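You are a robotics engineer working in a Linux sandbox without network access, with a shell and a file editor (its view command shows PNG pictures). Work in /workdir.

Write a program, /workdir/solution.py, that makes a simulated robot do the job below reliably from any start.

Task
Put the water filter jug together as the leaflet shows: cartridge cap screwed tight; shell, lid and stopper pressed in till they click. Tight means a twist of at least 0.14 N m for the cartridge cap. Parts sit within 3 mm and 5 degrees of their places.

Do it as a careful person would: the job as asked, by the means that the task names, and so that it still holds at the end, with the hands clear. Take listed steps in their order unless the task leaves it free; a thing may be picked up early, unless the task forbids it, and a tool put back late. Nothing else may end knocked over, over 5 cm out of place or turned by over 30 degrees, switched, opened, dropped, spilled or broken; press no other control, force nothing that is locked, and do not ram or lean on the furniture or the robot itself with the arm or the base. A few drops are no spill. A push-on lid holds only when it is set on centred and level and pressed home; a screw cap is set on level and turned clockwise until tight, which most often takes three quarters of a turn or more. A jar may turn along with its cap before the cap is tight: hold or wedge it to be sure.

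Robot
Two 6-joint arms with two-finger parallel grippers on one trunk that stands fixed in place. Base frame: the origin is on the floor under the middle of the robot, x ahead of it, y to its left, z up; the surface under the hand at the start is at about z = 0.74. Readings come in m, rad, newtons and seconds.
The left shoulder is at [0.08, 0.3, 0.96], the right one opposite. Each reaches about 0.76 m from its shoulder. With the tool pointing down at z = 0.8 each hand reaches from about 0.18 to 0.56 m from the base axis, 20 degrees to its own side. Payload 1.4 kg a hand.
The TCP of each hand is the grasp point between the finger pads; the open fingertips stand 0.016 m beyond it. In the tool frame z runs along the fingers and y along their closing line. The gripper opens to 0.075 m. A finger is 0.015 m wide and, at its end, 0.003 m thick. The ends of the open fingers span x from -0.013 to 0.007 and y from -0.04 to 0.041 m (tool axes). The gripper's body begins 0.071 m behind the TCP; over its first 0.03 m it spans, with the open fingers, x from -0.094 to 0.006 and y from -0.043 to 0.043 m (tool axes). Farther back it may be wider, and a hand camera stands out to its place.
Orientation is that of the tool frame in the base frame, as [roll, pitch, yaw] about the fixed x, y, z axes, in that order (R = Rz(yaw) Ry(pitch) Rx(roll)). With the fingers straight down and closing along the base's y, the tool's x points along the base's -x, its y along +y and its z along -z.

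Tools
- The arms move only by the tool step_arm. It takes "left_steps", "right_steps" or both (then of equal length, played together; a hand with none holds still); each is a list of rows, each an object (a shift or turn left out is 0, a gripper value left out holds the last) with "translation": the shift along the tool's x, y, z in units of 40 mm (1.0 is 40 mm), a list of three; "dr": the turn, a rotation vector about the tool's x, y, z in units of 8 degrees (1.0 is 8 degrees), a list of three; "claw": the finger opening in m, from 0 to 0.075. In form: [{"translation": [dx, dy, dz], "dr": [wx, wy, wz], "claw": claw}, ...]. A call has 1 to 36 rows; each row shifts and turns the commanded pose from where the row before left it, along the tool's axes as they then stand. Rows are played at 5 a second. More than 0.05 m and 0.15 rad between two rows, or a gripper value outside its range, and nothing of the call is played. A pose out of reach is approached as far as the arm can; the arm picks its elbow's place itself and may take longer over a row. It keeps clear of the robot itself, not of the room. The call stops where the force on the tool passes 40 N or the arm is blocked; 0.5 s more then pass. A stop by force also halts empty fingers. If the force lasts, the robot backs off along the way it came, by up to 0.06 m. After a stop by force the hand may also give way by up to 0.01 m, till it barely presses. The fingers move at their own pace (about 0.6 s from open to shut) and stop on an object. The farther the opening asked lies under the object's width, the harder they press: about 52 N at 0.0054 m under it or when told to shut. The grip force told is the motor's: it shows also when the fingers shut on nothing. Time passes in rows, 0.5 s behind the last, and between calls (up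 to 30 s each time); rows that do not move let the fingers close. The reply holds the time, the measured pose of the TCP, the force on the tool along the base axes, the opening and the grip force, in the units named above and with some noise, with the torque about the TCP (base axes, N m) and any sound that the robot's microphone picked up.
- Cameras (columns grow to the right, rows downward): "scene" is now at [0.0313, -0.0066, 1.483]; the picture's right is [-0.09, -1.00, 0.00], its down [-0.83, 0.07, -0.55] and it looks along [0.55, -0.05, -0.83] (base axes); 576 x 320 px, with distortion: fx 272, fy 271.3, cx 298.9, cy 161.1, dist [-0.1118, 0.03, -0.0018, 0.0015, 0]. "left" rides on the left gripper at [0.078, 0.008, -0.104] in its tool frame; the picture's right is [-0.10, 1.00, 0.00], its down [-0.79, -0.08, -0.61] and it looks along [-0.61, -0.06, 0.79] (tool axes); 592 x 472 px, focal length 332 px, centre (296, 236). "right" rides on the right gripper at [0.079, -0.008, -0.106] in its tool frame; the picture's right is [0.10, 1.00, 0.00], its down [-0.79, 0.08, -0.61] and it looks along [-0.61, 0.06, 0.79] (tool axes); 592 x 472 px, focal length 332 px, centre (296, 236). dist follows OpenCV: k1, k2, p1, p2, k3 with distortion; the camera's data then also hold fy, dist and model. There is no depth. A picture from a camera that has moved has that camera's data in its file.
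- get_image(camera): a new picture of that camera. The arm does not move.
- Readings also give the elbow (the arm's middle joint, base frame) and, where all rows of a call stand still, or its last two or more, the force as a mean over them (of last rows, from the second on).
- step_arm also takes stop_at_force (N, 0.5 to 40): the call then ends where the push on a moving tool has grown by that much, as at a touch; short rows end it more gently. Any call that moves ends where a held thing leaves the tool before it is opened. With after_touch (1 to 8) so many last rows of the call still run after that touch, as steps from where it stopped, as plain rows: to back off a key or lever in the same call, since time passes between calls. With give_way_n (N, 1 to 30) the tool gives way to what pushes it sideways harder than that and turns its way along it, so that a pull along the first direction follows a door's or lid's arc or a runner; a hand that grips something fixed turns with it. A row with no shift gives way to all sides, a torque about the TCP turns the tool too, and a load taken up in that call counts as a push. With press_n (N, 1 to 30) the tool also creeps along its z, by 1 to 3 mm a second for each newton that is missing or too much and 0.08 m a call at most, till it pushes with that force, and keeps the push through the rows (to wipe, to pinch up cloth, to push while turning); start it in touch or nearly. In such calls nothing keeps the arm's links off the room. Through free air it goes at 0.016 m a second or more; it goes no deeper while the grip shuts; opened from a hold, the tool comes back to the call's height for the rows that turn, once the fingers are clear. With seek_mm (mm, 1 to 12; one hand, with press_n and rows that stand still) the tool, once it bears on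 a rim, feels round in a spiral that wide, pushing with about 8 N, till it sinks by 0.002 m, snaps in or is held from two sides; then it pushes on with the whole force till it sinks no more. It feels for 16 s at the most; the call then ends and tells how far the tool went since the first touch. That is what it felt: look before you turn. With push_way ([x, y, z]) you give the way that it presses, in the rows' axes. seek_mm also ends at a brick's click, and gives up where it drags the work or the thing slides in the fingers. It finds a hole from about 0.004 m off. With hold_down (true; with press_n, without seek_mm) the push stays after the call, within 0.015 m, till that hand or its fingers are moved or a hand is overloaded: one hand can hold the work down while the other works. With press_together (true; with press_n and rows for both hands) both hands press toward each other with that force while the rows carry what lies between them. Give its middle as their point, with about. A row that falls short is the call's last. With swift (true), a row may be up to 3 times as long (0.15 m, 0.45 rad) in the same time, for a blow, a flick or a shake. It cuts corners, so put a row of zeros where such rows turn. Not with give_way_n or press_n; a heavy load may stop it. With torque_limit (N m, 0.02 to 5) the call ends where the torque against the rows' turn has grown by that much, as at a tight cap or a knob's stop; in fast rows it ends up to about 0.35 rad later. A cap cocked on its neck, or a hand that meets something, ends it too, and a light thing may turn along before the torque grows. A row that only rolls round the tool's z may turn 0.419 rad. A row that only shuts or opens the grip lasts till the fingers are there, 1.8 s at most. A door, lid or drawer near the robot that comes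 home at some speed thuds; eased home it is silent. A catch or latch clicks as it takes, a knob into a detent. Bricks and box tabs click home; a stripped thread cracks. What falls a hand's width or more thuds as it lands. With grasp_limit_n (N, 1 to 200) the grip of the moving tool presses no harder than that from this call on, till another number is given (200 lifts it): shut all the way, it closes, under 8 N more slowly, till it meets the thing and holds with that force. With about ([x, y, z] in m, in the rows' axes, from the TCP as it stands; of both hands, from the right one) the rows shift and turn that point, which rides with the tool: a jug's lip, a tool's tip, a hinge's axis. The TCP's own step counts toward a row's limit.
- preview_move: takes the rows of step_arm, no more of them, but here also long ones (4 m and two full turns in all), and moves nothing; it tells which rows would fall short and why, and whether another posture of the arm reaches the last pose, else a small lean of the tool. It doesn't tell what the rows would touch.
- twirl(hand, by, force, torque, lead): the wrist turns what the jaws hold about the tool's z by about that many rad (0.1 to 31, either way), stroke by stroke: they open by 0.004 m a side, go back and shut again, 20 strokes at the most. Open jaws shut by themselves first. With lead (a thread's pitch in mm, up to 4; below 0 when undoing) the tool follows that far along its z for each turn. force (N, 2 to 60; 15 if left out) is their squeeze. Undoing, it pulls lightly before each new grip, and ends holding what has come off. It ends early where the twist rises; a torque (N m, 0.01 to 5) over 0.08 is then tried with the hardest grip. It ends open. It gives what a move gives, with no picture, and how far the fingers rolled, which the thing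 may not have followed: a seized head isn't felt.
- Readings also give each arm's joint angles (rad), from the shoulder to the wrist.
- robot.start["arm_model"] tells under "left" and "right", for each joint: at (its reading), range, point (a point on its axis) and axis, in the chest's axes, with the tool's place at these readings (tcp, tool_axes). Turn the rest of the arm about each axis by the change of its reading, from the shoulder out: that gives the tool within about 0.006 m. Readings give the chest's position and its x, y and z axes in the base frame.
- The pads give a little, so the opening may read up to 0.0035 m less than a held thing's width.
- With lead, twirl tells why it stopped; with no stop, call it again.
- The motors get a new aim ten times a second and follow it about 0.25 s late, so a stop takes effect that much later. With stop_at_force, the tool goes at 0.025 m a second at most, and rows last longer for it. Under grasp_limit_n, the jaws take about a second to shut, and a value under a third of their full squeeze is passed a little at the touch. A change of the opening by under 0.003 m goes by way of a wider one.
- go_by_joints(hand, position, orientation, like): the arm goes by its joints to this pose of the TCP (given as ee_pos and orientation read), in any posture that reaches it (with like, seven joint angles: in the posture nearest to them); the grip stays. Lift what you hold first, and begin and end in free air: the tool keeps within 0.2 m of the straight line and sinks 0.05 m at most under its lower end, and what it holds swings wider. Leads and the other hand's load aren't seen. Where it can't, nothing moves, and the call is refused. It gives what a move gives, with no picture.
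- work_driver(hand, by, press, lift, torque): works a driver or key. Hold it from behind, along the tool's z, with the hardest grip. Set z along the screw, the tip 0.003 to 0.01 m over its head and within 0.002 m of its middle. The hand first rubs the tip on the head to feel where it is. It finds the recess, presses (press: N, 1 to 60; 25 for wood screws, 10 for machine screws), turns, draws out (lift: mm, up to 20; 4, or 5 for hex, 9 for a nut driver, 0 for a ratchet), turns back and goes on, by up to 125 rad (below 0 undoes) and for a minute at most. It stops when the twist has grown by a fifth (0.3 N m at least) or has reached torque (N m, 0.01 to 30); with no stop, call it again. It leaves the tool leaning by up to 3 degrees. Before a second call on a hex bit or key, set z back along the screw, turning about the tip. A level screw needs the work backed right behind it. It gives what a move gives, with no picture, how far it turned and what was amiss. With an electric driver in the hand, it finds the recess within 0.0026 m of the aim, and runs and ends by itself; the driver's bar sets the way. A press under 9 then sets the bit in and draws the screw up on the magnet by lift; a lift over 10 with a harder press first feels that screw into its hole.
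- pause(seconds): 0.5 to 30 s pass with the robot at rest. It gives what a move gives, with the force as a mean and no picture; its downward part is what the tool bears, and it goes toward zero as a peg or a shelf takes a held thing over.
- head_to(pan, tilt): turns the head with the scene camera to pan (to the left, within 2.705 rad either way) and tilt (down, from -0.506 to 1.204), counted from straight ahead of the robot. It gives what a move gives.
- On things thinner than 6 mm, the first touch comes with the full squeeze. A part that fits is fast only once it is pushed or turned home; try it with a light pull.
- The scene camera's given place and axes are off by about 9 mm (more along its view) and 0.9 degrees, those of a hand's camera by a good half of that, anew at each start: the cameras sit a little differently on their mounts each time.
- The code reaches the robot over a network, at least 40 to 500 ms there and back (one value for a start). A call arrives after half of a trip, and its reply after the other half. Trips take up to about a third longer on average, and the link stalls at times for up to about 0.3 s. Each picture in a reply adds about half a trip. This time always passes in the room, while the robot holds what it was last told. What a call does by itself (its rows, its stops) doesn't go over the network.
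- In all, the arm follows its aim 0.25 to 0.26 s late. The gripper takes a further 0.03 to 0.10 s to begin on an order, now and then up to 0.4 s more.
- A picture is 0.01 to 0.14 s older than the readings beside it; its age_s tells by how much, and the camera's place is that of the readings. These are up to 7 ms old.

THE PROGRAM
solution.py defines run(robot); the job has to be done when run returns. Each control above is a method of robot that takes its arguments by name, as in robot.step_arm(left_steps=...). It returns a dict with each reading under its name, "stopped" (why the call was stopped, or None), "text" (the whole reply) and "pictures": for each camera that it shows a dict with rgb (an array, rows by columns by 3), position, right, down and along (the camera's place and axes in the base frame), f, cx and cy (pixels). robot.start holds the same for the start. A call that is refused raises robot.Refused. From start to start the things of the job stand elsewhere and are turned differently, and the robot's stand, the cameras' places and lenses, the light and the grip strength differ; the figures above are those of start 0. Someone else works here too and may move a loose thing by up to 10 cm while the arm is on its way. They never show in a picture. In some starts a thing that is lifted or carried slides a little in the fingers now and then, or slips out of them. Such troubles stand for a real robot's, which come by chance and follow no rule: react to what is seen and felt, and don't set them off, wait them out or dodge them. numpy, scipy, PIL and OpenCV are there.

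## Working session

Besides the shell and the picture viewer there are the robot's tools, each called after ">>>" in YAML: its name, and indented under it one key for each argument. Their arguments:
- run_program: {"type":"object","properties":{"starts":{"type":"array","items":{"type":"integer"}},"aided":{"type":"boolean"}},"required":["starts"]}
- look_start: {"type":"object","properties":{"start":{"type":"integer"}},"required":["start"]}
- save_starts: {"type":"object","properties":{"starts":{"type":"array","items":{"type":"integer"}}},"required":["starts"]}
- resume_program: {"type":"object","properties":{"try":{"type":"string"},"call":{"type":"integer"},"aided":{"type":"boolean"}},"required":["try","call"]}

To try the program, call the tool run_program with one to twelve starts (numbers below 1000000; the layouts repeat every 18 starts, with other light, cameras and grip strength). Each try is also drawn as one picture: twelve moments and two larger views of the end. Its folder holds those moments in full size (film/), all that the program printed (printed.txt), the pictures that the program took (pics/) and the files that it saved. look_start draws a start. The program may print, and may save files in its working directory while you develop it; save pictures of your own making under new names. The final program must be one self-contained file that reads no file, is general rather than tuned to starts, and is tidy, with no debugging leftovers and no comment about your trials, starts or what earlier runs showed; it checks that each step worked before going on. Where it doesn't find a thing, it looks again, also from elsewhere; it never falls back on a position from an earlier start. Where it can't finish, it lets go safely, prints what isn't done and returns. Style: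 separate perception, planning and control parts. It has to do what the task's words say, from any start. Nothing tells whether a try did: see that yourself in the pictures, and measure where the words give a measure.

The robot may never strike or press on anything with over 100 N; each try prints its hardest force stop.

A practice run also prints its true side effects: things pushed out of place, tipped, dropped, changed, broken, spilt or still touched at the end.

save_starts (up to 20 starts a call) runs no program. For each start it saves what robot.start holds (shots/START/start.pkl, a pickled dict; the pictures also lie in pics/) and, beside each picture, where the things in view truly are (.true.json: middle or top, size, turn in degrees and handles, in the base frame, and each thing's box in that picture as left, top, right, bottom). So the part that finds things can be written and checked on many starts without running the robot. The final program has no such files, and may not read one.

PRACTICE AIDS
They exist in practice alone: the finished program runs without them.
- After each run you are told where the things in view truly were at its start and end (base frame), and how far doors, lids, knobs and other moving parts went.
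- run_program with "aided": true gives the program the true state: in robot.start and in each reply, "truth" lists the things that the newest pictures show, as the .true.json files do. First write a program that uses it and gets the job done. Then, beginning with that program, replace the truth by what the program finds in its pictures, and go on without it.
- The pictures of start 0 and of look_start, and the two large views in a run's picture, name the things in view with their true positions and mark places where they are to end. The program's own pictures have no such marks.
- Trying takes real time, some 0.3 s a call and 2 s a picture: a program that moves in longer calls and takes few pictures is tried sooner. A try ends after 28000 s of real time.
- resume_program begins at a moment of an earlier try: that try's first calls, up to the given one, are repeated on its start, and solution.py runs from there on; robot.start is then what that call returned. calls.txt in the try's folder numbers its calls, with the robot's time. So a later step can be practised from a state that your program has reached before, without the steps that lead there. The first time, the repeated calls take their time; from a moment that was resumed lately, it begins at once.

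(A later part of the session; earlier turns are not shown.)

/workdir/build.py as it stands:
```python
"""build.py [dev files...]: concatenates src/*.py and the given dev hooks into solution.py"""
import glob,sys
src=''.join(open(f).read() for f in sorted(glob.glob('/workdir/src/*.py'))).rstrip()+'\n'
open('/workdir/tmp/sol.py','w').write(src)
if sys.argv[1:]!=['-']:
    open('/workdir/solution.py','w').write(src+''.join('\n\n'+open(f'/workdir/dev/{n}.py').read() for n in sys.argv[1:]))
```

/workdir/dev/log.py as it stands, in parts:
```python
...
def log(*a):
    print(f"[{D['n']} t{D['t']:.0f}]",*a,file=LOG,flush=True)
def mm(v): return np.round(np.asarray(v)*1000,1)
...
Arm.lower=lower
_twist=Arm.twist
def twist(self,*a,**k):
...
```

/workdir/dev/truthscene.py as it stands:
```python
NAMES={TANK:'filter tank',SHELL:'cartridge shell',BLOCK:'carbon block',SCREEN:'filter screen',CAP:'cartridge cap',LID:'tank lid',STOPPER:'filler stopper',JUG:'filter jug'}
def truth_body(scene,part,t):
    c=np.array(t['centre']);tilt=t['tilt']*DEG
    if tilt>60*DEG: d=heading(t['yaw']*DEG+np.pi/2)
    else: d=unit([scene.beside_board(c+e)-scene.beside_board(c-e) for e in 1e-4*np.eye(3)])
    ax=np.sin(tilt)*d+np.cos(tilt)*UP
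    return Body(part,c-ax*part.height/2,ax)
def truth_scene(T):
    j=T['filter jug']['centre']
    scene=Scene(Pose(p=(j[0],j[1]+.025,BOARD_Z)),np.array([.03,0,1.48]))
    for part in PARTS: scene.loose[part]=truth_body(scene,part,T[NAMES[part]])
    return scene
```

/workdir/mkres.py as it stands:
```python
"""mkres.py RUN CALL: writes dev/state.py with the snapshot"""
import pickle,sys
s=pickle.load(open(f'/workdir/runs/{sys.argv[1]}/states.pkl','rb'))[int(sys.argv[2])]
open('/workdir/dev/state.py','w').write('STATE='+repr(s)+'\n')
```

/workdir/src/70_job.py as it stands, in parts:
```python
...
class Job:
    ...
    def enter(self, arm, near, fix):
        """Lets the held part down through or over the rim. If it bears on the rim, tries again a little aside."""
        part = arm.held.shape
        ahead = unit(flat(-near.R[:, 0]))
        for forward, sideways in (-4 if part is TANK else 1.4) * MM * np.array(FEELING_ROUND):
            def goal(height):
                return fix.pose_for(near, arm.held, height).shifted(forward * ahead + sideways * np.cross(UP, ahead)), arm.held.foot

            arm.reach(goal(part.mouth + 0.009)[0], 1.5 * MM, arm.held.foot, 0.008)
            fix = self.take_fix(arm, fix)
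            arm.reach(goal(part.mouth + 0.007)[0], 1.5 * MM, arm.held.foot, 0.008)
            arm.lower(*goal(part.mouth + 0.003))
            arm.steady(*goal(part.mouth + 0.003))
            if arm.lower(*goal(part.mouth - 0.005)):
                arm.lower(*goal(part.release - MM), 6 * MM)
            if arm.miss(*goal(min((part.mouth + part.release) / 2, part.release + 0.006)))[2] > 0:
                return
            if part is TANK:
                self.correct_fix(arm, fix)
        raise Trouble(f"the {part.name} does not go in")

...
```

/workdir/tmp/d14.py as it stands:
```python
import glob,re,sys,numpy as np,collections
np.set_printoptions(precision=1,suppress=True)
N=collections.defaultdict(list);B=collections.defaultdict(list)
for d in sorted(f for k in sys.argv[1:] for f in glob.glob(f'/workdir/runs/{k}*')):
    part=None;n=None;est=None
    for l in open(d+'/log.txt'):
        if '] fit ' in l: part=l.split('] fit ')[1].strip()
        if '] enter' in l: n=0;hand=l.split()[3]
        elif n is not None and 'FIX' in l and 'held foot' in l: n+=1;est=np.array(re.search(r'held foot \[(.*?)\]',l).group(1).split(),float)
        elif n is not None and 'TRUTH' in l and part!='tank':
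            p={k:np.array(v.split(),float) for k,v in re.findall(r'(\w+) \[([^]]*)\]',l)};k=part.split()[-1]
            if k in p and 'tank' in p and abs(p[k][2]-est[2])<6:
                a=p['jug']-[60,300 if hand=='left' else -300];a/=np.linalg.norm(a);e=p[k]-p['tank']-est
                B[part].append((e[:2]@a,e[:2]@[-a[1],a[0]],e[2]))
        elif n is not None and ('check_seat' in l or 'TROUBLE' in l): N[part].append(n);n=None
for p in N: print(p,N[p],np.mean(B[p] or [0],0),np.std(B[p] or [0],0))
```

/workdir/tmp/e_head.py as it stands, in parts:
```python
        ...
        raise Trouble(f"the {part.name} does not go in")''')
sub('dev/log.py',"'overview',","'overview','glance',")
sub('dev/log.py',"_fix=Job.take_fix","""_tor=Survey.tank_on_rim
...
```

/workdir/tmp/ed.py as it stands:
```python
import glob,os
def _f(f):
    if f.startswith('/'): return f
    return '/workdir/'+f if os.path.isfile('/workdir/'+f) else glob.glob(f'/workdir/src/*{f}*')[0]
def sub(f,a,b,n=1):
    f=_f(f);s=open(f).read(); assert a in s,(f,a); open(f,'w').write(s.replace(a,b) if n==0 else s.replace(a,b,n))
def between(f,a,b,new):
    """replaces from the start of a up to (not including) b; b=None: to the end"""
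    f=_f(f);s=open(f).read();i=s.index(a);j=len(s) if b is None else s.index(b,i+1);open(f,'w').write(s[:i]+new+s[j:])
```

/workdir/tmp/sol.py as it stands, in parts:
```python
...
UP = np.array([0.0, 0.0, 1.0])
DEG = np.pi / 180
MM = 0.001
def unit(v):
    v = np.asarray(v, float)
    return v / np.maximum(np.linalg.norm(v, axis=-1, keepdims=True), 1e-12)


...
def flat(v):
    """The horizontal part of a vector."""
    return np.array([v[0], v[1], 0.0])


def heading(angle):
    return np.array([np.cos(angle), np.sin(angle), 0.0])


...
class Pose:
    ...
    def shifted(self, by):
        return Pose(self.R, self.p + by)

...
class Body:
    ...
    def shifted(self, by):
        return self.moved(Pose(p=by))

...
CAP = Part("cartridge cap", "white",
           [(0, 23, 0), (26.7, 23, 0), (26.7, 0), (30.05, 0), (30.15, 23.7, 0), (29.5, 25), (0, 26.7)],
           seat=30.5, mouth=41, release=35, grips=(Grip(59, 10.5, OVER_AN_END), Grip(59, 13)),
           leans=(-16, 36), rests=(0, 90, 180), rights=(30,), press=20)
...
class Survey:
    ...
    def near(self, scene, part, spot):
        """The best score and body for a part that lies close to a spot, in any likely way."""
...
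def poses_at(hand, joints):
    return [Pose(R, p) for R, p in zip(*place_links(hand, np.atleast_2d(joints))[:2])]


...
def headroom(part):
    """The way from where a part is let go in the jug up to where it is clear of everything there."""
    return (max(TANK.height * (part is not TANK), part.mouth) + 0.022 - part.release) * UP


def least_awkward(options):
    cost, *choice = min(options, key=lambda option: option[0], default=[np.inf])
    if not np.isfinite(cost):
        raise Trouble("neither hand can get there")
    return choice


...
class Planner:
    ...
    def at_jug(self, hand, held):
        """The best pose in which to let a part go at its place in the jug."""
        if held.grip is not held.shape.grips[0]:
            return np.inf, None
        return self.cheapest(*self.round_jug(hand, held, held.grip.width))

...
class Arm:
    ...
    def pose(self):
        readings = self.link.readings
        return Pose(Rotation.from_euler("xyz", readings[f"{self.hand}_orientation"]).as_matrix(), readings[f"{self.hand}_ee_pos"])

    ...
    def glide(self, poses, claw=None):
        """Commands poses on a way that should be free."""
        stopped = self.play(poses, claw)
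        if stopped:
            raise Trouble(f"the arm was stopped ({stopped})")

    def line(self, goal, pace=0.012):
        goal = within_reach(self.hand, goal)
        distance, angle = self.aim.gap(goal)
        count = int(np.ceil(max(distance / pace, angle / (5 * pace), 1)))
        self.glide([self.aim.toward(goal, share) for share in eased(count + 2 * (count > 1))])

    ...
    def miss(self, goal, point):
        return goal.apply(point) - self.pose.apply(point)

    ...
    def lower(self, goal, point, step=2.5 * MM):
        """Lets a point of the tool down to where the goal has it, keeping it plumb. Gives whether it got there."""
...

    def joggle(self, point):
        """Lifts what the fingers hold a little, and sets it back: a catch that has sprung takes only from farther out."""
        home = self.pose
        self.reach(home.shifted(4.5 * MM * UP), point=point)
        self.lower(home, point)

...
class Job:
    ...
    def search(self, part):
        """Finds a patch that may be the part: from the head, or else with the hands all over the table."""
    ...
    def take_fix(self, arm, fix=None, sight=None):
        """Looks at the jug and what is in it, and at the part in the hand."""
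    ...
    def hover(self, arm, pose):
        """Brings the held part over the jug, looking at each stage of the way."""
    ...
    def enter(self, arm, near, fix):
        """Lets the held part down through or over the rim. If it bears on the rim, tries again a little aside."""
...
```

```bash
cd /workdir; ./lg 029_start133 300 400 'insert'; ./lg 029_start128 200 400 'insert'; cd tmp; cat > e_w.py <<'EOF'
from ed import *
sub('60_','''    def joggle(self, point):''','''    def wriggle(self):
        """Moves the hand in a small spiral, out and back in, so that a part that bears on a rim slips off it."""
        aim = self.aim
        self.glide([aim.shifted(3.5 * MM * np.sin(np.pi * s) * heading(8 * np.pi * s)) for s in np.linspace(0, 1, 36)])

    def joggle(self, point):''')
sub('70_','''            if arm.lower(*goal(part.mouth - 0.005)):
''','''            if not arm.lower(*goal(part.mouth - 0.005)) and part is CAP:
                arm.wriggle()
            if arm.miss(*goal(part.mouth - 0.003))[2] > 0:
''')
EOF
python e_w.py; sed -n '/def enter/,/def insert/p' ../src/70_job.py
```

```text
[358 t696] insert left
[219 t336] insert left
[298 t469] insert left
    def enter(self, arm, near, fix):
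        """Lets the held part down through or over the rim. If it bears on the rim, tries again a little aside."""
        part = arm.held.shape
        ahead = unit(flat(-near.R[:, 0]))
        for forward, sideways in (-4 if part is TANK else 1.4) * MM * np.array(FEELING_ROUND):
            def goal(height):
                return fix.pose_for(near, arm.held, height).shifted(forward * ahead + sideways * np.cross(UP, ahead)), arm.held.foot

            arm.reach(goal(part.mouth + 0.009)[0], 1.5 * MM, arm.held.foot, 0.008)
            fix = self.take_fix(arm, fix)
            arm.reach(goal(part.mouth + 0.007)[0], 1.5 * MM, arm.held.foot, 0.008)
            arm.lower(*goal(part.mouth + 0.003))
            arm.steady(*goal(part.mouth + 0.003))
            if not arm.lower(*goal(part.mouth - 0.005)) and part is CAP:
                arm.wriggle()
            if arm.miss(*goal(part.mouth - 0.003))[2] > 0:
                arm.lower(*goal(part.release - MM), 6 * MM)
            if arm.miss(*goal(min((part.mouth + part.release) / 2, part.release + 0.006)))[2] > 0:
                return
            if part is TANK:
                self.correct_fix(arm, fix)
        raise Trouble(f"the {part.name} does not go in")

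    def insert(self, arm):
```

```bash
cd /workdir/tmp; cat > e_w.py <<'EOF'
from ed import *
between('60_','    def wriggle(self):','    def joggle','''    def wriggle(self, goal):
        """Moves the hand in a small spiral over a goal, out and back in, so that a part that bears on a rim slips off it."""
        middle = goal.shifted((self.aim.p[2] - goal.p[2]) * UP)
        self.glide([middle.shifted(3.5 * MM * np.sin(np.pi * s) * heading(8 * np.pi * s)) for s in np.linspace(0, 1, 36)])

''')
sub('70_','arm.wriggle()','arm.wriggle(goal(part.mouth)[0])')
sub('dev/log.py',"_twist=Arm.twist","""_wr=Arm.wriggle
def wriggle(self,*a,**k):
    p0=self.pose.p;_wr(self,*a,**k);log('  wriggle',mm(self.pose.p-p0))
Arm.wriggle=wriggle
_twist=Arm.twist""")
EOF
python e_w.py; cd ..; python mkres.py 029_start133 358; python build.py truthscene log state exp1
```

```text
(no output)
```

>>> resume_program:
  try: "029_start133"
  call: 358
  aided: true

```text
start 133: the program ran to its end; ended at 737 s after 27 calls; force stops 0; side effects: none; picture: runs/030_start133/film.png
truly, at the start (base frame, m): filter tank middle [0.564, 0.258, 0.792], turned -104.0 degrees; carbon block middle [0.422, -0.07, 0.787], turned -116.0 degrees; filter screen middle [0.611, -0.22, 0.762], turned -106.0 degrees; cartridge shell middle [0.678, -0.105, 0.77], turned 85.0 degrees; cartridge cap middle [0.507, -0.269, 0.761], turned 10.0 degrees; tank lid middle [0.458, 0.443, 0.765], turned -172.0 degrees; filler stopper middle [0.432, 0.297, 0.77], turned -128.0 degrees; filter jug middle [0.492, 0.065, 0.841], turned -90.0 degrees; filter board middle [0.492, 0.09, 0.748], turned -90.0 degrees; filter leaflet middle [0.821, 0.143, 0.873], turned -103.0 degrees
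truly, at the end (base frame, m): filter tank middle [0.486, 0.094, 0.912], turned -114.0 degrees; cartridge shell middle [0.486, 0.094, 0.88], turned 148.0 degrees; cartridge cap middle [0.486, 0.094, 0.924], turned 83.0 degrees; tank lid middle [0.458, 0.443, 0.765], turned -172.0 degrees; filler stopper middle [0.432, 0.297, 0.77], turned -128.0 degrees; filter jug middle [0.49, 0.069, 0.841], turned -88.0 degrees; filter board middle [0.492, 0.09, 0.748], turned -90.0 degrees; filter leaflet middle [0.821, 0.143, 0.873], turned -103.0 degrees
calls 385 sim 736 wall 70 cpu 2
```

```bash
cd /workdir; ./lg 030_start133 358 500 'insert|lower|FIX|TRUTH|TROUBLE|wriggle' | sed -e 's/| cartridge shell[^|]*| carbon block[^|]*| screen[^|]*//' | cut -c1-190 | head -50
```

```text
[358 t0] insert left
[360 t702] FIX [489.7 89.2 880.5] [-0.2 1.9] held foot [2.2 0.2 90.1] tilt 1.7 | in hand [8.5 0 27.3] lean 25.3 side -0.3
[360 t702] TRUTH jug [491.6 91.5] -89.0 | tank [-2.6 0.5 0 ] y-114 t0 | cap [-0.6 2.5 88.6] y82 t2
[365 t710] FIX [489.3 87.7 881.2] [-0.4 2.1] held foot [0.8 1.9 50.7] tilt 0.6 | in hand [8.7 0.1 27 ] lean 25.5 side -0.3
[365 t710] TRUTH jug [491.6 91.5] -89.0 | tank [-2.6 0.5 0 ] y-114 t0 | cap [-1.6 3.5 49.6] y83 t1
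[371 t719] lower True miss [-0.2 -0.1 -3 ] -> [-0.3 0.2 -0.4]
[378 t727] lower True miss [-0.3 0.1 -8.5] -> [-0.1 0.7 -0.5]
[381 t731] lower False miss [-0.1 0.7 -2.5] -> [-0.8 0.5 -2.4]
[385 t736] FIX [485.4 89.4 881.2] [-0.4 2 ] 
[385 t736] TRUTH jug [489.1 93.5] -88.0 | tank [-3.1 0.5 0 ] y-114 t0 | cap [-3.1 0.5 34.7] y83 t0
```

```bash
cd /workdir; ./mv_ 030_start133 374 386 | cut -c1-150; cat > dev/exp1.py <<'EOF'
def resumed(job):
    global FEELING_ROUND
    arm=next(a for a in job.arms.values() if a.held);part=arm.held.shape
    (near,) = least_awkward([job.planner.at_jug(arm.hand, arm.held)])
    fix=job.hover(arm, near.shifted(headroom(part)))
    for o in ((1.2,0),(-1.2,0),(0,1.2),(0,-1.2),(1.4,1.2),(-1.4,-1.2),(0,0),(0,0)):
        FEELING_ROUND=(o,)
        try: job.enter(arm,near,fix);log('RESULT in',o)
        except Trouble as e: log('RESULT',e,o)
        arm.line(arm.pose.shifted(0.012*UP));fix=job.take_fix(arm,fix)
EOF
python build.py truthscene log state exp1
```

```text
374 t722.6 l 1 p [486.5 89.5 951.6] lag [-1.1 -1.8 0.2] [-0.3 0.1 -0 ] F [1.7 -0.3 1.8] T [3 7 -2] w57.8 dq [-3 -2 3 -3 -4 4]
375 t723.8 l 1 p [486.5 89.1 951.3] lag [-1.5 -1.3 -2 ] [-0.2 0.1 0 ] F [2.5 -1.7 4.5] T [4 18 1] w57.8 dq [-3 -3 12 -9 -2 4]
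376 t724.9 l 1 p [486.1 89.4 951.1] lag [-1.5 -1.1 -4.3] [-0 0.6 -0 ] F [1.9 0.2 2.2] T [6 9 1] w57.8 dq [-2 6 5 -2 -4 3]
377 t726.1 l 1 p [485.9 89.3 947.5] lag [-1.6 -0.8 -3.2] [0 0.7 -0 ] F [0.4 -0.5 0.2] T [8 -1 4] w57.8 dq [-1 7 -1 5 -4 3]
378 t727.3 l 1 p [485.6 89.3 945.7] lag [-1.6 -0.4 -3.7] [0.2 0.7 -0.1] F [1.6 -0.7 2.1] T [6 25 -5] w57.8 dq [-2 7 0 5 -2 1]
379 t728.5 l 1 p [486.4 89.9 945.3] lag [-2.4 -0.6 -5.8] [0.2 0.7 -0.1] F [-0.1 -0.1 2.1] T [9 30 -3] w57.8 dq [-3 5 12 -4 -1 2]
380 t729.7 l 1 p [486.1 89.4 945 ] lag [-2.7 -0 -7.6] [0.3 0.8 -0.1] F [3.4 -0.3 5 ] T [13 40 -2] w57.8 dq [-2 6 17 -9 -1 1]
381 t730.8 l 1 p [486 89.6 945.5] lag [-2.9 0.1 -9.9] [0.4 1.3 -0.1] F [2.1 -0.5 4.9] T [10 41 -1] w57.8 dq [-1 14 11 -2 -3 1]
382 t732.1 l 1 p [482.8 90.8 945.7] lag [0.3 -1.1 -0.2] [0 0.3 -0 ] F [4.2 -1.2 0.4] T [-1 -2 2] w57.8 dq [-1 7 -11 8 -1 1]
383 t733.6 l 2 p [483.3 90.5 946.3] lag [-0.2 -0.8 -0.8] [-0 0 -0.1] F [-1 1.1 -0.5] T [0 -1 -2] w68.7 dq [-1 1 2 -3 -1 0]
384 t736.1 l 7 p [483.4 90.8 1004 ] lag [-0.3 -1.1 0.5] [0 0.1 -0 ] F [-1.9 0.3 -0.7] T [0 -1 -1] w68.7 dq [-2 4 -8 7 0 2]
```

>>> resume_program:
  try: "029_start133"
  call: 358
  aided: true

```text
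start 133: the program ran to its end; ended at 920 s after 143 calls; force stops 0; side effects: filter cap is still touched; picture: runs/031_start133/film.png
truly, at the start (base frame, m): filter tank middle [0.564, 0.258, 0.792], turned -104.0 degrees; carbon block middle [0.422, -0.07, 0.787], turned -116.0 degrees; filter screen middle [0.611, -0.22, 0.762], turned -106.0 degrees; cartridge shell middle [0.678, -0.105, 0.77], turned 85.0 degrees; cartridge cap middle [0.507, -0.269, 0.761], turned 10.0 degrees; tank lid middle [0.458, 0.443, 0.765], turned -172.0 degrees; filler stopper middle [0.432, 0.297, 0.77], turned -128.0 degrees; filter jug middle [0.492, 0.065, 0.841], turned -90.0 degrees; filter board middle [0.492, 0.09, 0.748], turned -90.0 degrees; filter leaflet middle [0.821, 0.143, 0.873], turned -103.0 degrees
truly, at the end (base frame, m): filter tank middle [0.472, 0.107, 1.028], turned -114.0 degrees; cartridge shell middle [0.468, 0.109, 0.996], turned 148.0 degrees; cartridge cap middle [0.473, 0.106, 1.04], turned 82.0 degrees; filler stopper middle [0.432, 0.297, 0.77], turned -128.0 degrees; filter jug middle [0.486, 0.073, 0.841], turned -86.0 degrees; filter board middle [0.492, 0.09, 0.748], turned -90.0 degrees; filter leaflet middle [0.821, 0.143, 0.873], turned -103.0 degrees
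EXC Trouble('the jug is not where it was')
calls 501 sim 919 wall 471 cpu 23
```

```bash
cd /workdir; ./lg 031_start133 358 600 'RESULT|TRUTH|wriggle' | sed -e 's/| cartridge shell[^|]*| carbon block[^|]*| screen[^|]*//' | cut -c1-190 | head -50
```

```text
[360 t702] TRUTH jug [491.6 91.5] -89.0 | tank [-2.6 0.5 0 ] y-114 t0 | cap [-0.6 2.5 89.6] y82 t2
[364 t709] TRUTH jug [491.6 91.5] -89.0 | tank [-2.6 0.5 0 ] y-114 t0 | cap [-1.6 1.5 48.6] y83 t1
[379 t735] wriggle [0.4 0.1 -0.1]
[379 t735] RESULT the cap does not go in (1.2, 0)
[381 t737] TRUTH jug [491.6 91.5] -89.0 | tank [-2.6 0.5 0 ] y-114 t0 | cap [0.4 0.5 49.6] y83 t1
[383 t739] TRUTH jug [491.6 91.5] -89.0 | tank [-2.6 0.5 0 ] y-114 t0 | cap [-4.6 2.5 49.6] y82 t0
[397 t764] wriggle [-0.4 -0.7 -5.3]
[400 t768] RESULT in (-1.2, 0)
[402 t769] TRUTH jug [489.1 93.5] -88.0 | tank [-3.1 1.5 2 ] y-114 t1 | cap [-3.1 1.5 36.7] y83 t1
[408 t778] TRUTH jug [487.7 94.5] -87.0 | tank [-2.7 2.5 17 ] y-114 t2 | cap [-2.7 2.5 51.6] y83 t2
[423 t798] RESULT in (0, 1.2)
[425 t799] TRUTH jug [486.7 96.5] -87.0 | tank [-1.7 2.5 20 ] y-114 t4 | cap [-1.7 2.5 54.6] y83 t4
[428 t804] TRUTH jug [485.3 97.4] -86.0 | tank [-2.3 2.6 35 ] y-114 t4 | cap [-1.3 2.6 69.6] y83 t4
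[449 t839] wriggle [-0.3 0.3 0.4]
[449 t839] RESULT the cap does not go in (0, -1.2)
[451 t840] TRUTH jug [484.3 97.4] -86.0 | tank [-7.3 3.6 45 ] y-114 t8 | cap [-5.3 2.6 80.6] y83 t8
[456 t850] TRUTH jug [484.3 97.4] -86.0 | tank [-5.3 4.6 63 ] y-114 t8 | cap [-4.3 3.6 97.6] y82 t8
[469 t871] RESULT in (1.4, 1.2)
[471 t872] TRUTH jug [484.3 97.4] -86.0 | tank [-6.3 7.6 66 ] y-114 t10 | cap [-4.3 6.6 101.6] y82 t10
[475 t881] TRUTH jug [484.3 97.4] -86.0 | tank [-9.3 9.6 80 ] y-114 t11 | cap [-7.3 8.6 114.6] y82 t11
[490 t902] RESULT in (-1.4, -1.2)
[492 t903] TRUTH jug [484.3 97.4] -86.0 | tank [-14.3 8.6 85 ] y-114 t12 | cap [-11.3 7.6 119.6] y82 t12
[495 t908] TRUTH jug [484.3 97.4] -86.0 | tank [-14.3 10.6 102 ] y-114 t10 | cap [-12.3 9.6 136.7] y82 t10
[499 t918] RESULT the pose is out of reach (0, 0)
```

```bash
cd /workdir/tmp; cat > d25.py <<'EOF'
import re,glob,sys
from sol import *
num=lambda s:np.array([float(x) for x in s.split()])
rows=[]
for d in sorted(glob.glob('/workdir/runs/0[12][029]_start*')):
    if d.split('/')[-1][:3] not in ('019','020','022','029'): continue
    M={}
    for l in open(d+'/moves.txt'):
        g=re.findall(r'\[(.*?)\]',l);M[int(l.split()[0])]=(l.split()[2],num(g[0]),num(g[5]))
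    L=open(d+'/log.txt').read().split('\n');k=0
    for i,l in enumerate(L):
        if 'FIX' in l and 'held foot' in l and 'cartridge cap' in L[i+1] and 'lower' in L[i+2] and 'lower' in L[i+3] and ' lid ' not in L[i+1] and 'cartridge cap' in ' '.join(L[i-3:i]):
            n0=int(l[1:].split()[0]);n1=int(L[i+3][1:].split()[0]);foot=num(re.search(r'held foot \[(.*?)\]',l).group(1));inh=num(re.search(r'in hand \[(.*?)\]',l).group(1))*MM
            tilt=float(re.search(r'tilt (\S+)',l).group(1))
            p={k:num(v) for k,v in re.findall(r'(\w+) \[([^]]*)\] y',L[i+1])};true=p['cap']-p['shell']
            def P(n):
                h,p,q=M[n];h='left' if h=='l' else 'right';R=poses_at(h,q*DEG)[0].R;return p+R@inh/MM,R
            m0=max(n for n in M if n<n0);p0,R=P(m0);ahead=unit(flat(-R[:,0]));side=np.cross(UP,ahead)
            for n in range(n0+1,n1+1):
                if n in M:
                    dd=P(n)[0]-p0
                    if p['cap'][2]+dd[2]<42.2: break
            ok='lower True' in L[i+3];k+=1
            e=foot+dd;t=true+dd
            rows.append((e@ahead,e@side,t@ahead,t@side,ok,tilt,int(d.split('start')[1]),k))
A=np.array(rows);print(len(A),A[:,4].mean(), (A[:,2:4]-A[:,:2]).mean(0),(A[:,2:4]-A[:,:2]).std(0))
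im=np.full((500,1000,3),255,np.uint8)
for j in (0,1):
    c=np.array([250+500*j,250])
    for r in (1,2,3): cv2.circle(im,tuple(c),60*r,(200,200,200),1)
    for a in A: cv2.circle(im,tuple((c+60*a[2*j:2*j+2]).astype(int)),4,(0,170,0) if a[4] else (0,0,255),-1 if a[7]==1 else 1)
cv2.imwrite('v1.png',im)
EOF
python d25.py
```

```text
109 0.44036697247706424 [-0.75043433 -0.04106846] [0.83025299 0.53085306]
```

View /workdir/tmp/v1.png

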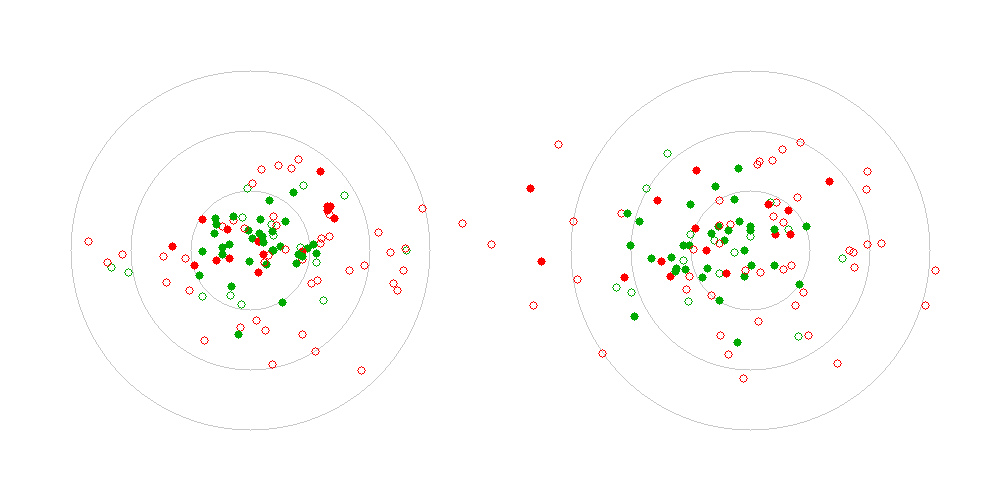

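```bash
cd /workdir; python build.py truthscene log; cd tmp; OMP_NUM_THREADS=1 timeout 550 python mock.py 3 2>&1 | tail -5
```

```text
3: calls 526 sim 808 wall 7 cpu 7
```

>>> run_program:
  starts: [136,137,138,139,140,141,142,143,144,145,146,147]
  aided: true

```text
start 136: the program ran to its end; ended at 774 s after 569 calls; force stops 0; side effects: none; picture: runs/032_start136/film.png
truly, at the start (base frame, m): filter tank middle [0.548, 0.097, 0.785], turned 95.0 degrees; carbon block middle [0.448, -0.199, 0.787], turned 93.0 degrees; filter screen middle [0.525, -0.066, 0.75], turned -131.0 degrees; cartridge shell middle [0.318, -0.161, 0.793], turned -166.0 degrees; cartridge cap middle [0.534, -0.264, 0.753], turned 134.0 degrees; tank lid middle [0.316, 0.35, 0.768], turned 87.0 degrees; filler stopper middle [0.441, 0.409, 0.754], turned 62.0 degrees; filter jug middle [0.392, 0.015, 0.841], turned -90.0 degrees; filter board middle [0.392, 0.04, 0.748], turned -90.0 degrees; red napkin middle [0.653, 0.512, 0.775], its own corners [[0.611, 0.501, 0.753], [0.702, 0.447, 0.746], [0.78, 0.513, 0.763], [0.607, 0.618, 0.745]], 40% lying open; linen basket middle [0.727, 0.523, 0.772], turned 0.0 degrees; filter leaflet middle [0.761, 0.072, 0.873], turned -81.0 degrees
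truly, at the end (base frame, m): filter tank middle [0.395, 0.04, 0.912], turned 75.0 degrees; tank lid middle [0.395, 0.04, 0.954], turned 106.0 degrees; filler stopper middle [0.395, 0.04, 0.973], turned 11.0 degrees
calls 569 sim 774 wall 1328 cpu 71

start 137: the program ran to its end; ended at 961 s after 669 calls; force stops 0; side effects: none; picture: runs/032_start137/film.png
truly, at the start (base frame, m): filter tank middle [0.561, 0.188, 0.776], turned 91.0 degrees; carbon block middle [0.392, -0.401, 0.761], turned -3.0 degrees; filter screen middle [0.425, -0.245, 0.766], turned -166.0 degrees; cartridge shell middle [0.548, -0.196, 0.777], turned -62.0 degrees; cartridge cap middle [0.259, -0.089, 0.762], turned 96.0 degrees; tank lid middle [0.306, 0.312, 0.766], turned 103.0 degrees; filler stopper middle [0.487, 0.3, 0.77], turned 73.0 degrees; filter jug middle [0.392, -0.035, 0.841], turned -90.0 degrees; red napkin middle [0.653, 0.462, 0.775], its own corners [[0.611, 0.451, 0.753], [0.702, 0.397, 0.746], [0.78, 0.463, 0.763], [0.607, 0.568, 0.745]], 40% lying open; filter board middle [0.392, -0.01, 0.748], turned -90.0 degrees; blue tea towel middle [0.707, 0.494, 0.759], its own corners [[0.594, 0.541, 0.747], [0.7, 0.498, 0.745], [0.86, 0.429, 0.746], [0.702, 0.374, 0.745]], 23% lying open; linen basket middle [0.727, 0.473, 0.772], turned 0.0 degrees; green dish cloth middle [0.789, 0.477, 0.772], its own corners [[0.716, 0.391, 0.755], [0.86, 0.402, 0.745], [0.81, 0.47, 0.803], [0.697, 0.542, 0.805]], 32% lying open
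truly, at the end (base frame, m): filter tank middle [0.39, -0.015, 0.912], turned 64.0 degrees; cartridge shell middle [0.39, -0.015, 0.88], turned -66.0 degrees; tank lid middle [0.39, -0.015, 0.954], turned -29.0 degrees; filler stopper middle [0.39, -0.015, 0.973], turned 32.0 degrees
calls 669 sim 961 wall 1597 cpu 91

start 138: the program ran to its end; ended at 897 s after 626 calls; force stops 0; side effects: none; picture: runs/032_start138/film.png
truly, at the start (base frame, m): filter tank middle [0.522, 0.145, 0.792], turned -90.0 degrees; carbon block middle [0.593, -0.317, 0.787], turned -113.0 degrees; filter screen middle [0.351, -0.08, 0.75], turned -127.0 degrees; cartridge shell middle [0.411, -0.223, 0.793], turned -4.0 degrees; cartridge cap middle [0.503, -0.315, 0.769], turned -135.0 degrees; tank lid middle [0.42, 0.332, 0.765], turned -64.0 degrees; filler stopper middle [0.627, 0.291, 0.754], turned 37.0 degrees; filter jug middle [0.492, -0.035, 0.841], turned -90.0 degrees; filter board middle [0.492, -0.01, 0.748], turned -90.0 degrees; red napkin middle [0.753, 0.462, 0.775], its own corners [[0.711, 0.451, 0.753], [0.802, 0.397, 0.746], [0.88, 0.463, 0.763], [0.707, 0.568, 0.745]], 40% lying open
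truly, at the end (base frame, m): filter tank middle [0.462, -0.035, 0.912], turned -115.0 degrees; tank lid middle [0.462, -0.035, 0.954], turned -146.0 degrees; filler stopper middle [0.462, -0.035, 0.973], turned 17.0 degrees
calls 626 sim 897 wall 1553 cpu 90

start 139: the program ran to its end; ended at 786 s after 568 calls; force stops 0; side effects: none; picture: runs/032_start139/film.png
truly, at the start (base frame, m): filter tank middle [0.547, 0.182, 0.785], turned 180.0 degrees; carbon block middle [0.558, -0.184, 0.771], turned -50.0 degrees; filter screen middle [0.253, -0.326, 0.75], turned 86.0 degrees; cartridge shell middle [0.295, -0.421, 0.777], turned 127.0 degrees; cartridge cap middle [0.478, -0.33, 0.769], turned 73.0 degrees; tank lid middle [0.277, 0.262, 0.764], turned 92.0 degrees; filler stopper middle [0.256, 0.053, 0.754], turned -134.0 degrees; filter jug middle [0.392, -0.085, 0.841], turned -90.0 degrees; filter board middle [0.392, -0.06, 0.748], turned -90.0 degrees; red napkin middle [0.653, 0.412, 0.775], its own corners [[0.611, 0.401, 0.753], [0.702, 0.347, 0.746], [0.78, 0.413, 0.763], [0.607, 0.518, 0.745]], 40% lying open; blue tea towel middle [0.707, 0.444, 0.759], its own corners [[0.594, 0.491, 0.747], [0.7, 0.448, 0.745], [0.86, 0.379, 0.746], [0.702, 0.324, 0.745]], 23% lying open; linen basket middle [0.727, 0.423, 0.772], turned 0.0 degrees; green dish cloth middle [0.789, 0.427, 0.772], its own corners [[0.716, 0.341, 0.755], [0.86, 0.352, 0.745], [0.81, 0.42, 0.803], [0.697, 0.492, 0.805]], 32% lying open; filter leaflet middle [0.751, 0.038, 0.873], turned -93.0 degrees
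truly, at the end (base frame, m): filter tank middle [0.394, -0.059, 0.912], turned 145.0 degrees; cartridge shell middle [0.394, -0.059, 0.88], turned -142.0 degrees; tank lid middle [0.394, -0.059, 0.954], turned -42.0 degrees; filler stopper middle [0.394, -0.059, 0.973], turned -164.0 degrees
calls 568 sim 786 wall 1340 cpu 74

start 140: the program ran to its end; ended at 945 s after 622 calls; force stops 0; side effects: none; picture: runs/032_start140/film.png
truly, at the start (base frame, m): filter tank middle [0.476, 0.259, 0.787], turned 86.0 degrees; carbon block middle [0.414, -0.266, 0.771], turned -148.0 degrees; filter screen middle [0.214, -0.12, 0.758], turned -99.0 degrees; cartridge shell middle [0.531, -0.092, 0.77], turned 89.0 degrees; cartridge cap middle [0.463, -0.182, 0.765], turned -164.0 degrees; tank lid middle [0.235, 0.405, 0.764], turned -171.0 degrees; filler stopper middle [0.342, 0.294, 0.77], turned 176.0 degrees; filter jug middle [0.342, 0.065, 0.841], turned -90.0 degrees; filter board middle [0.342, 0.09, 0.748], turned -90.0 degrees; filter leaflet middle [0.674, 0.203, 0.873], turned -91.0 degrees; red napkin middle [0.603, 0.562, 0.775], its own corners [[0.561, 0.551, 0.753], [0.652, 0.497, 0.746], [0.73, 0.563, 0.763], [0.557, 0.668, 0.745]], 40% lying open; blue tea towel middle [0.657, 0.594, 0.759], its own corners [[0.544, 0.641, 0.747], [0.65, 0.598, 0.745], [0.81, 0.529, 0.746], [0.652, 0.474, 0.745]], 23% lying open; linen basket middle [0.677, 0.573, 0.772], turned 0.0 degrees
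truly, at the end (base frame, m): filter tank middle [0.347, 0.091, 0.912], turned 53.0 degrees; cartridge shell middle [0.347, 0.091, 0.88], turned 110.0 degrees; tank lid middle [0.347, 0.091, 0.954], turned -111.0 degrees; filler stopper middle [0.347, 0.091, 0.973], turned -163.0 degrees
calls 622 sim 945 wall 1599 cpu 97

start 141: the program ran to its end; ended at 901 s after 584 calls; force stops 0; side effects: none; picture: runs/032_start141/film.png
truly, at the start (base frame, m): filter tank middle [0.3, 0.201, 0.792], turned 82.0 degrees; carbon block middle [0.566, -0.241, 0.761], turned 90.0 degrees; filter screen middle [0.535, -0.091, 0.75], turned -167.0 degrees; cartridge shell middle [0.546, 0.017, 0.777], turned 101.0 degrees; cartridge cap middle [0.323, -0.287, 0.769], turned -112.0 degrees; tank lid middle [0.325, 0.379, 0.766], turned 43.0 degrees; filler stopper middle [0.546, 0.194, 0.754], turned 102.0 degrees; filter jug middle [0.392, 0.015, 0.841], turned -90.0 degrees; filter board middle [0.392, 0.04, 0.748], turned -90.0 degrees; red napkin middle [0.653, 0.512, 0.775], its own corners [[0.611, 0.501, 0.753], [0.702, 0.447, 0.746], [0.78, 0.513, 0.763], [0.607, 0.618, 0.745]], 40% lying open; filter leaflet middle [0.721, 0.056, 0.873], turned -94.0 degrees; linen basket middle [0.727, 0.523, 0.772], turned 0.0 degrees
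truly, at the end (base frame, m): filter tank middle [0.397, 0.039, 0.912], turned 113.0 degrees; cartridge shell middle [0.397, 0.039, 0.88], turned 107.0 degrees; tank lid middle [0.397, 0.039, 0.954], turned -71.0 degrees; filler stopper middle [0.397, 0.039, 0.973], turned 72.0 degrees
calls 584 sim 901 wall 1527 cpu 77

start 142: the program ran to its end; ended at 794 s after 559 calls; force stops 0; side effects: none; picture: runs/032_start142/film.png
truly, at the start (base frame, m): filter tank middle [0.472, 0.295, 0.792], turned -90.0 degrees; carbon block middle [0.362, -0.056, 0.787], turned -40.0 degrees; filter screen middle [0.395, -0.221, 0.75], turned -168.0 degrees; cartridge shell middle [0.599, 0.19, 0.777], turned 125.0 degrees; cartridge cap middle [0.552, -0.2, 0.762], turned 110.0 degrees; tank lid middle [0.406, 0.453, 0.77], turned -107.0 degrees; filler stopper middle [0.577, 0.422, 0.754], turned 148.0 degrees; filter jug middle [0.442, 0.115, 0.841], turned -90.0 degrees; red napkin middle [0.703, 0.612, 0.775], its own corners [[0.661, 0.601, 0.753], [0.752, 0.547, 0.746], [0.83, 0.613, 0.763], [0.657, 0.718, 0.745]], 40% lying open
truly, at the end (base frame, m): filter tank middle [0.444, 0.136, 0.912], turned -112.0 degrees; cartridge shell middle [0.444, 0.136, 0.88], turned 129.0 degrees; tank lid middle [0.444, 0.136, 0.954], turned -156.0 degrees; filler stopper middle [0.444, 0.136, 0.973], turned 119.0 degrees
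calls 559 sim 794 wall 1422 cpu 77

start 143: the program ran to its end; ended at 1004 s after 688 calls; force stops 0; side effects: none; picture: runs/032_start143/film.png
truly, at the start (base frame, m): filter tank middle [0.472, 0.195, 0.792], turned -90.0 degrees; carbon block middle [0.619, -0.163, 0.761], turned 93.0 degrees; filter screen middle [0.311, -0.067, 0.75], turned -59.0 degrees; cartridge shell middle [0.34, -0.212, 0.793], turned -4.0 degrees; cartridge cap middle [0.492, -0.262, 0.769], turned 36.0 degrees; tank lid middle [0.46, 0.399, 0.764], turned 27.0 degrees; filler stopper middle [0.581, 0.35, 0.754], turned 3.0 degrees; filter jug middle [0.442, 0.015, 0.841], turned -90.0 degrees; filter board middle [0.442, 0.04, 0.748], turned -90.0 degrees; pitted date middle [0.589, 0.822, 0.759], turned -3.0 degrees; red napkin middle [0.703, 0.512, 0.775], its own corners [[0.661, 0.501, 0.753], [0.752, 0.447, 0.746], [0.83, 0.513, 0.763], [0.657, 0.618, 0.745]], 40% lying open; pitted date middle [0.589, 0.87, 0.759], turned 6.0 degrees
truly, at the end (base frame, m): filter tank middle [0.442, 0.04, 0.912], turned -102.0 degrees; cartridge shell middle [0.442, 0.04, 0.88], turned -36.0 degrees; tank lid middle [0.442, 0.04, 0.954], turned -51.0 degrees; filler stopper middle [0.442, 0.04, 0.973], turned -37.0 degrees
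calls 688 sim 1004 wall 1687 cpu 110

start 144: the program ran to its end; ended at 887 s after 613 calls; force stops 0; side effects: none; picture: runs/032_start144/film.png
truly, at the start (base frame, m): filter tank middle [0.462, 0.239, 0.792], turned 175.0 degrees; carbon block middle [0.373, -0.276, 0.771], turned 171.0 degrees; filter screen middle [0.58, -0.069, 0.75], turned 124.0 degrees; cartridge shell middle [0.598, 0.028, 0.777], turned 41.0 degrees; cartridge cap middle [0.363, -0.081, 0.769], turned 75.0 degrees; tank lid middle [0.499, 0.416, 0.77], turned -107.0 degrees; filler stopper middle [0.297, 0.349, 0.754], turned -112.0 degrees; filter jug middle [0.442, 0.065, 0.841], turned -90.0 degrees; filter board middle [0.442, 0.09, 0.748], turned -90.0 degrees; red napkin middle [0.703, 0.562, 0.775], its own corners [[0.661, 0.551, 0.753], [0.752, 0.497, 0.746], [0.83, 0.563, 0.763], [0.657, 0.668, 0.745]], 40% lying open
truly, at the end (base frame, m): filter tank middle [0.449, 0.088, 0.912], turned 167.0 degrees; cartridge shell middle [0.449, 0.088, 0.88], turned 120.0 degrees; tank lid middle [0.449, 0.088, 0.954], turned -147.0 degrees; filler stopper middle [0.449, 0.088, 0.973], turned -82.0 degrees
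calls 613 sim 887 wall 1519 cpu 74

start 145: the program ran to its end; ended at 891 s after 587 calls; force stops 0; side effects: none; picture: runs/032_start145/film.png
truly, at the start (base frame, m): filter tank middle [0.422, 0.295, 0.792], turned -90.0 degrees; carbon block middle [0.283, 0.127, 0.787], turned -161.0 degrees; filter screen middle [0.511, 0.039, 0.761], turned 57.0 degrees; cartridge shell middle [0.301, -0.102, 0.793], turned 171.0 degrees; cartridge cap middle [0.562, -0.043, 0.753], turned 13.0 degrees; tank lid middle [0.348, 0.402, 0.77], turned -90.0 degrees; filler stopper middle [0.553, 0.314, 0.754], turned -38.0 degrees; filter jug middle [0.392, 0.115, 0.841], turned -90.0 degrees; filter board middle [0.392, 0.14, 0.748], turned -90.0 degrees; filter leaflet middle [0.753, 0.147, 0.873], turned -91.0 degrees; red napkin middle [0.653, 0.612, 0.775], its own corners [[0.611, 0.601, 0.753], [0.702, 0.547, 0.746], [0.78, 0.613, 0.763], [0.607, 0.718, 0.745]], 40% lying open
truly, at the end (base frame, m): filter tank middle [0.391, 0.139, 0.912], turned -111.0 degrees; cartridge shell middle [0.391, 0.139, 0.88], turned -155.0 degrees; tank lid middle [0.391, 0.139, 0.954], turned -179.0 degrees; filler stopper middle [0.391, 0.139, 0.973], turned -73.0 degrees
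calls 587 sim 891 wall 1464 cpu 113

start 146: the program ran to its end; ended at 958 s after 596 calls; force stops 0; side effects: none; picture: runs/032_start146/film.png
truly, at the start (base frame, m): filter tank middle [0.472, 0.295, 0.792], turned -90.0 degrees; carbon block middle [0.301, 0.077, 0.771], turned -87.0 degrees; filter screen middle [0.536, -0.062, 0.766], turned 33.0 degrees; cartridge shell middle [0.382, -0.253, 0.77], turned 11.0 degrees; cartridge cap middle [0.572, 0.113, 0.762], turned 47.0 degrees; tank lid middle [0.397, 0.476, 0.769], turned 69.0 degrees; filler stopper middle [0.537, 0.498, 0.754], turned 131.0 degrees; filter jug middle [0.442, 0.115, 0.841], turned -90.0 degrees; filter board middle [0.442, 0.14, 0.748], turned -90.0 degrees; filter leaflet middle [0.816, 0.155, 0.873], turned -93.0 degrees
truly, at the end (base frame, m): filter tank middle [0.444, 0.138, 0.912], turned -114.0 degrees; cartridge shell middle [0.444, 0.138, 0.88], turned -130.0 degrees; tank lid middle [0.444, 0.138, 0.954], turned -2.0 degrees; filler stopper middle [0.444, 0.138, 0.973], turned 61.0 degrees
calls 596 sim 958 wall 1561 cpu 83

start 147: the program ran to its end; ended at 780 s after 550 calls; force stops 0; side effects: none; picture: runs/032_start147/film.png
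truly, at the start (base frame, m): filter tank middle [0.422, 0.145, 0.792], turned -90.0 degrees; carbon block middle [0.401, -0.169, 0.787], turned 15.0 degrees; filter screen middle [0.378, -0.362, 0.757], turned -70.0 degrees; cartridge shell middle [0.542, -0.237, 0.777], turned 36.0 degrees; cartridge cap middle [0.525, -0.15, 0.762], turned 92.0 degrees; tank lid middle [0.32, 0.324, 0.766], turned -58.0 degrees; filler stopper middle [0.464, 0.337, 0.761], turned 121.0 degrees; filter jug middle [0.392, -0.035, 0.841], turned -90.0 degrees; filter board middle [0.392, -0.01, 0.748], turned -90.0 degrees; red napkin middle [0.653, 0.462, 0.775], its own corners [[0.611, 0.451, 0.753], [0.702, 0.397, 0.746], [0.78, 0.463, 0.763], [0.607, 0.568, 0.745]], 40% lying open; blue tea towel middle [0.707, 0.494, 0.759], its own corners [[0.594, 0.541, 0.747], [0.7, 0.498, 0.745], [0.86, 0.429, 0.746], [0.702, 0.374, 0.745]], 23% lying open; linen basket middle [0.727, 0.473, 0.772], turned 0.0 degrees; green dish cloth middle [0.789, 0.477, 0.772], its own corners [[0.716, 0.391, 0.755], [0.86, 0.402, 0.745], [0.81, 0.47, 0.803], [0.697, 0.542, 0.805]], 32% lying open; filter leaflet middle [0.749, 0.024, 0.873], turned -89.0 degrees
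truly, at the end (base frame, m): filter tank middle [0.395, -0.012, 0.912], turned -80.0 degrees; cartridge shell middle [0.395, -0.012, 0.88], turned 61.0 degrees; tank lid middle [0.395, -0.012, 0.954], turned 171.0 degrees; filler stopper middle [0.395, -0.012, 0.973], turned 1.0 degrees
calls 550 sim 780 wall 1328 cpu 72
```

```bash
cd /workdir; python rep.py 032; cd tmp; python d14.py 032; grep -h wriggle ../runs/032*/log.txt
```

```text
136 jug [4, 0, -6] tank [-0.6, 0.6] cap 540 | snap; snap; snap; centre[-0.6, -0.4]
137 jug [-2, -3, -2] tank [0.1, -1.5] cap 540 | 81:take : the cartridge shell is not where it was; snap; pop; snap; snap; centre[-0.9, -3.5]; centre[1.1, -1.5]; snap
138 jug [-31, -24, -37] tank [1.3, -0.6] cap 540 | snap; 451:check_seat : the jug is not where it was; snap; centre[-1.7, -0.6]; snap
139 jug [2, 2, -3] tank [-0.3, -0.5] cap 540 | snap; snap; snap
140 jug [4, 1, -3] tank [0.7, 0.5] cap 541 | snap; snap; centre[2.7, -1.5]; snap
141 jug [4, -1, -9] tank [1.2, 0.8] cap 540 | snap; snap; centre[1.2, -0.2]; snap
142 jug [2, -2, -3] tank [-0.3, -1.5] cap 540 | snap; snap; snap
143 jug [2, 2, -7] tank [-2.0, -1.3] cap 540 | 34:take : the tank is not in the hand; snap; snap; centre[-3.0, -1.3]; centre[-1.0, -2.3]; centre[-2.0, -2.3]; snap
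144 jug [6, -2, -1] tank [0.6, 0.5] cap 540 | snap; snap; snap
145 jug [-1, 1, -1] tank [-0.4, -1.5] cap 540 | snap; snap; centre[3.6, 0.5]; snap
146 jug [2, -1, -1] tank [-0.4, -0.5] cap 540 | snap; snap; centre[2.6, 1.5]; snap
147 jug [2, 1, -1] tank [0.6, -2.5] cap 539 | snap; snap; centre[3.6, -0.5]; centre[1.6, -2.5]; snap
tank [2, 1, 1, 2, 1, 1, 1, 2, 1, 1, 1, 1] 0.0 0.0
cartridge shell [1, 1, 1, 1, 1, 1, 1, 1, 1, 1, 1, 1] [-0.2  0.1  0.7] [0.5 0.6 0.7]
carbon block [1, 1, 1, 1, 1, 1, 1, 1, 1, 1, 1, 1] [ 0.  -0.2  0. ] [0.5 0.4 0.5]
screen [1, 1, 1, 1, 1, 1, 1, 1, 1, 1, 1, 1] [ 0.  -0.1  0.1] [0.4 0.6 0.5]
cartridge cap [1, 1, 1, 1, 1, 1, 1, 1, 6, 1, 1, 1] [-0.7 -0.  -0.5] [1.3 0.5 0.6]
lid [1, 1, 1, 1, 1, 1, 1, 1, 1, 1, 1, 1] [-0.3 -0.1  1.2] [0.9 0.4 0.4]
stopper [1, 1, 1, 1, 1, 1, 1, 1, 1, 1, 1, 1] [ 0.5 -0.2 -1.7] [0.8 0.4 0.7]
[264 t361]   wriggle [ 1.1  1.3 -6. ]
[295 t388]   wriggle [ 0.6  2.1 -5.3]
[286 t416]   wriggle [ 1.1 -0.7 -6. ]
[281 t414]   wriggle [ 0.5  1.  -0.2]
[296 t434]   wriggle [ 0.3  0.9 -0.2]
[311 t454]   wriggle [1.  0.4 0.2]
[323 t472]   wriggle [ 0.8  0.  -0.1]
[338 t493]   wriggle [ 0.2 -0.3  0.1]
```

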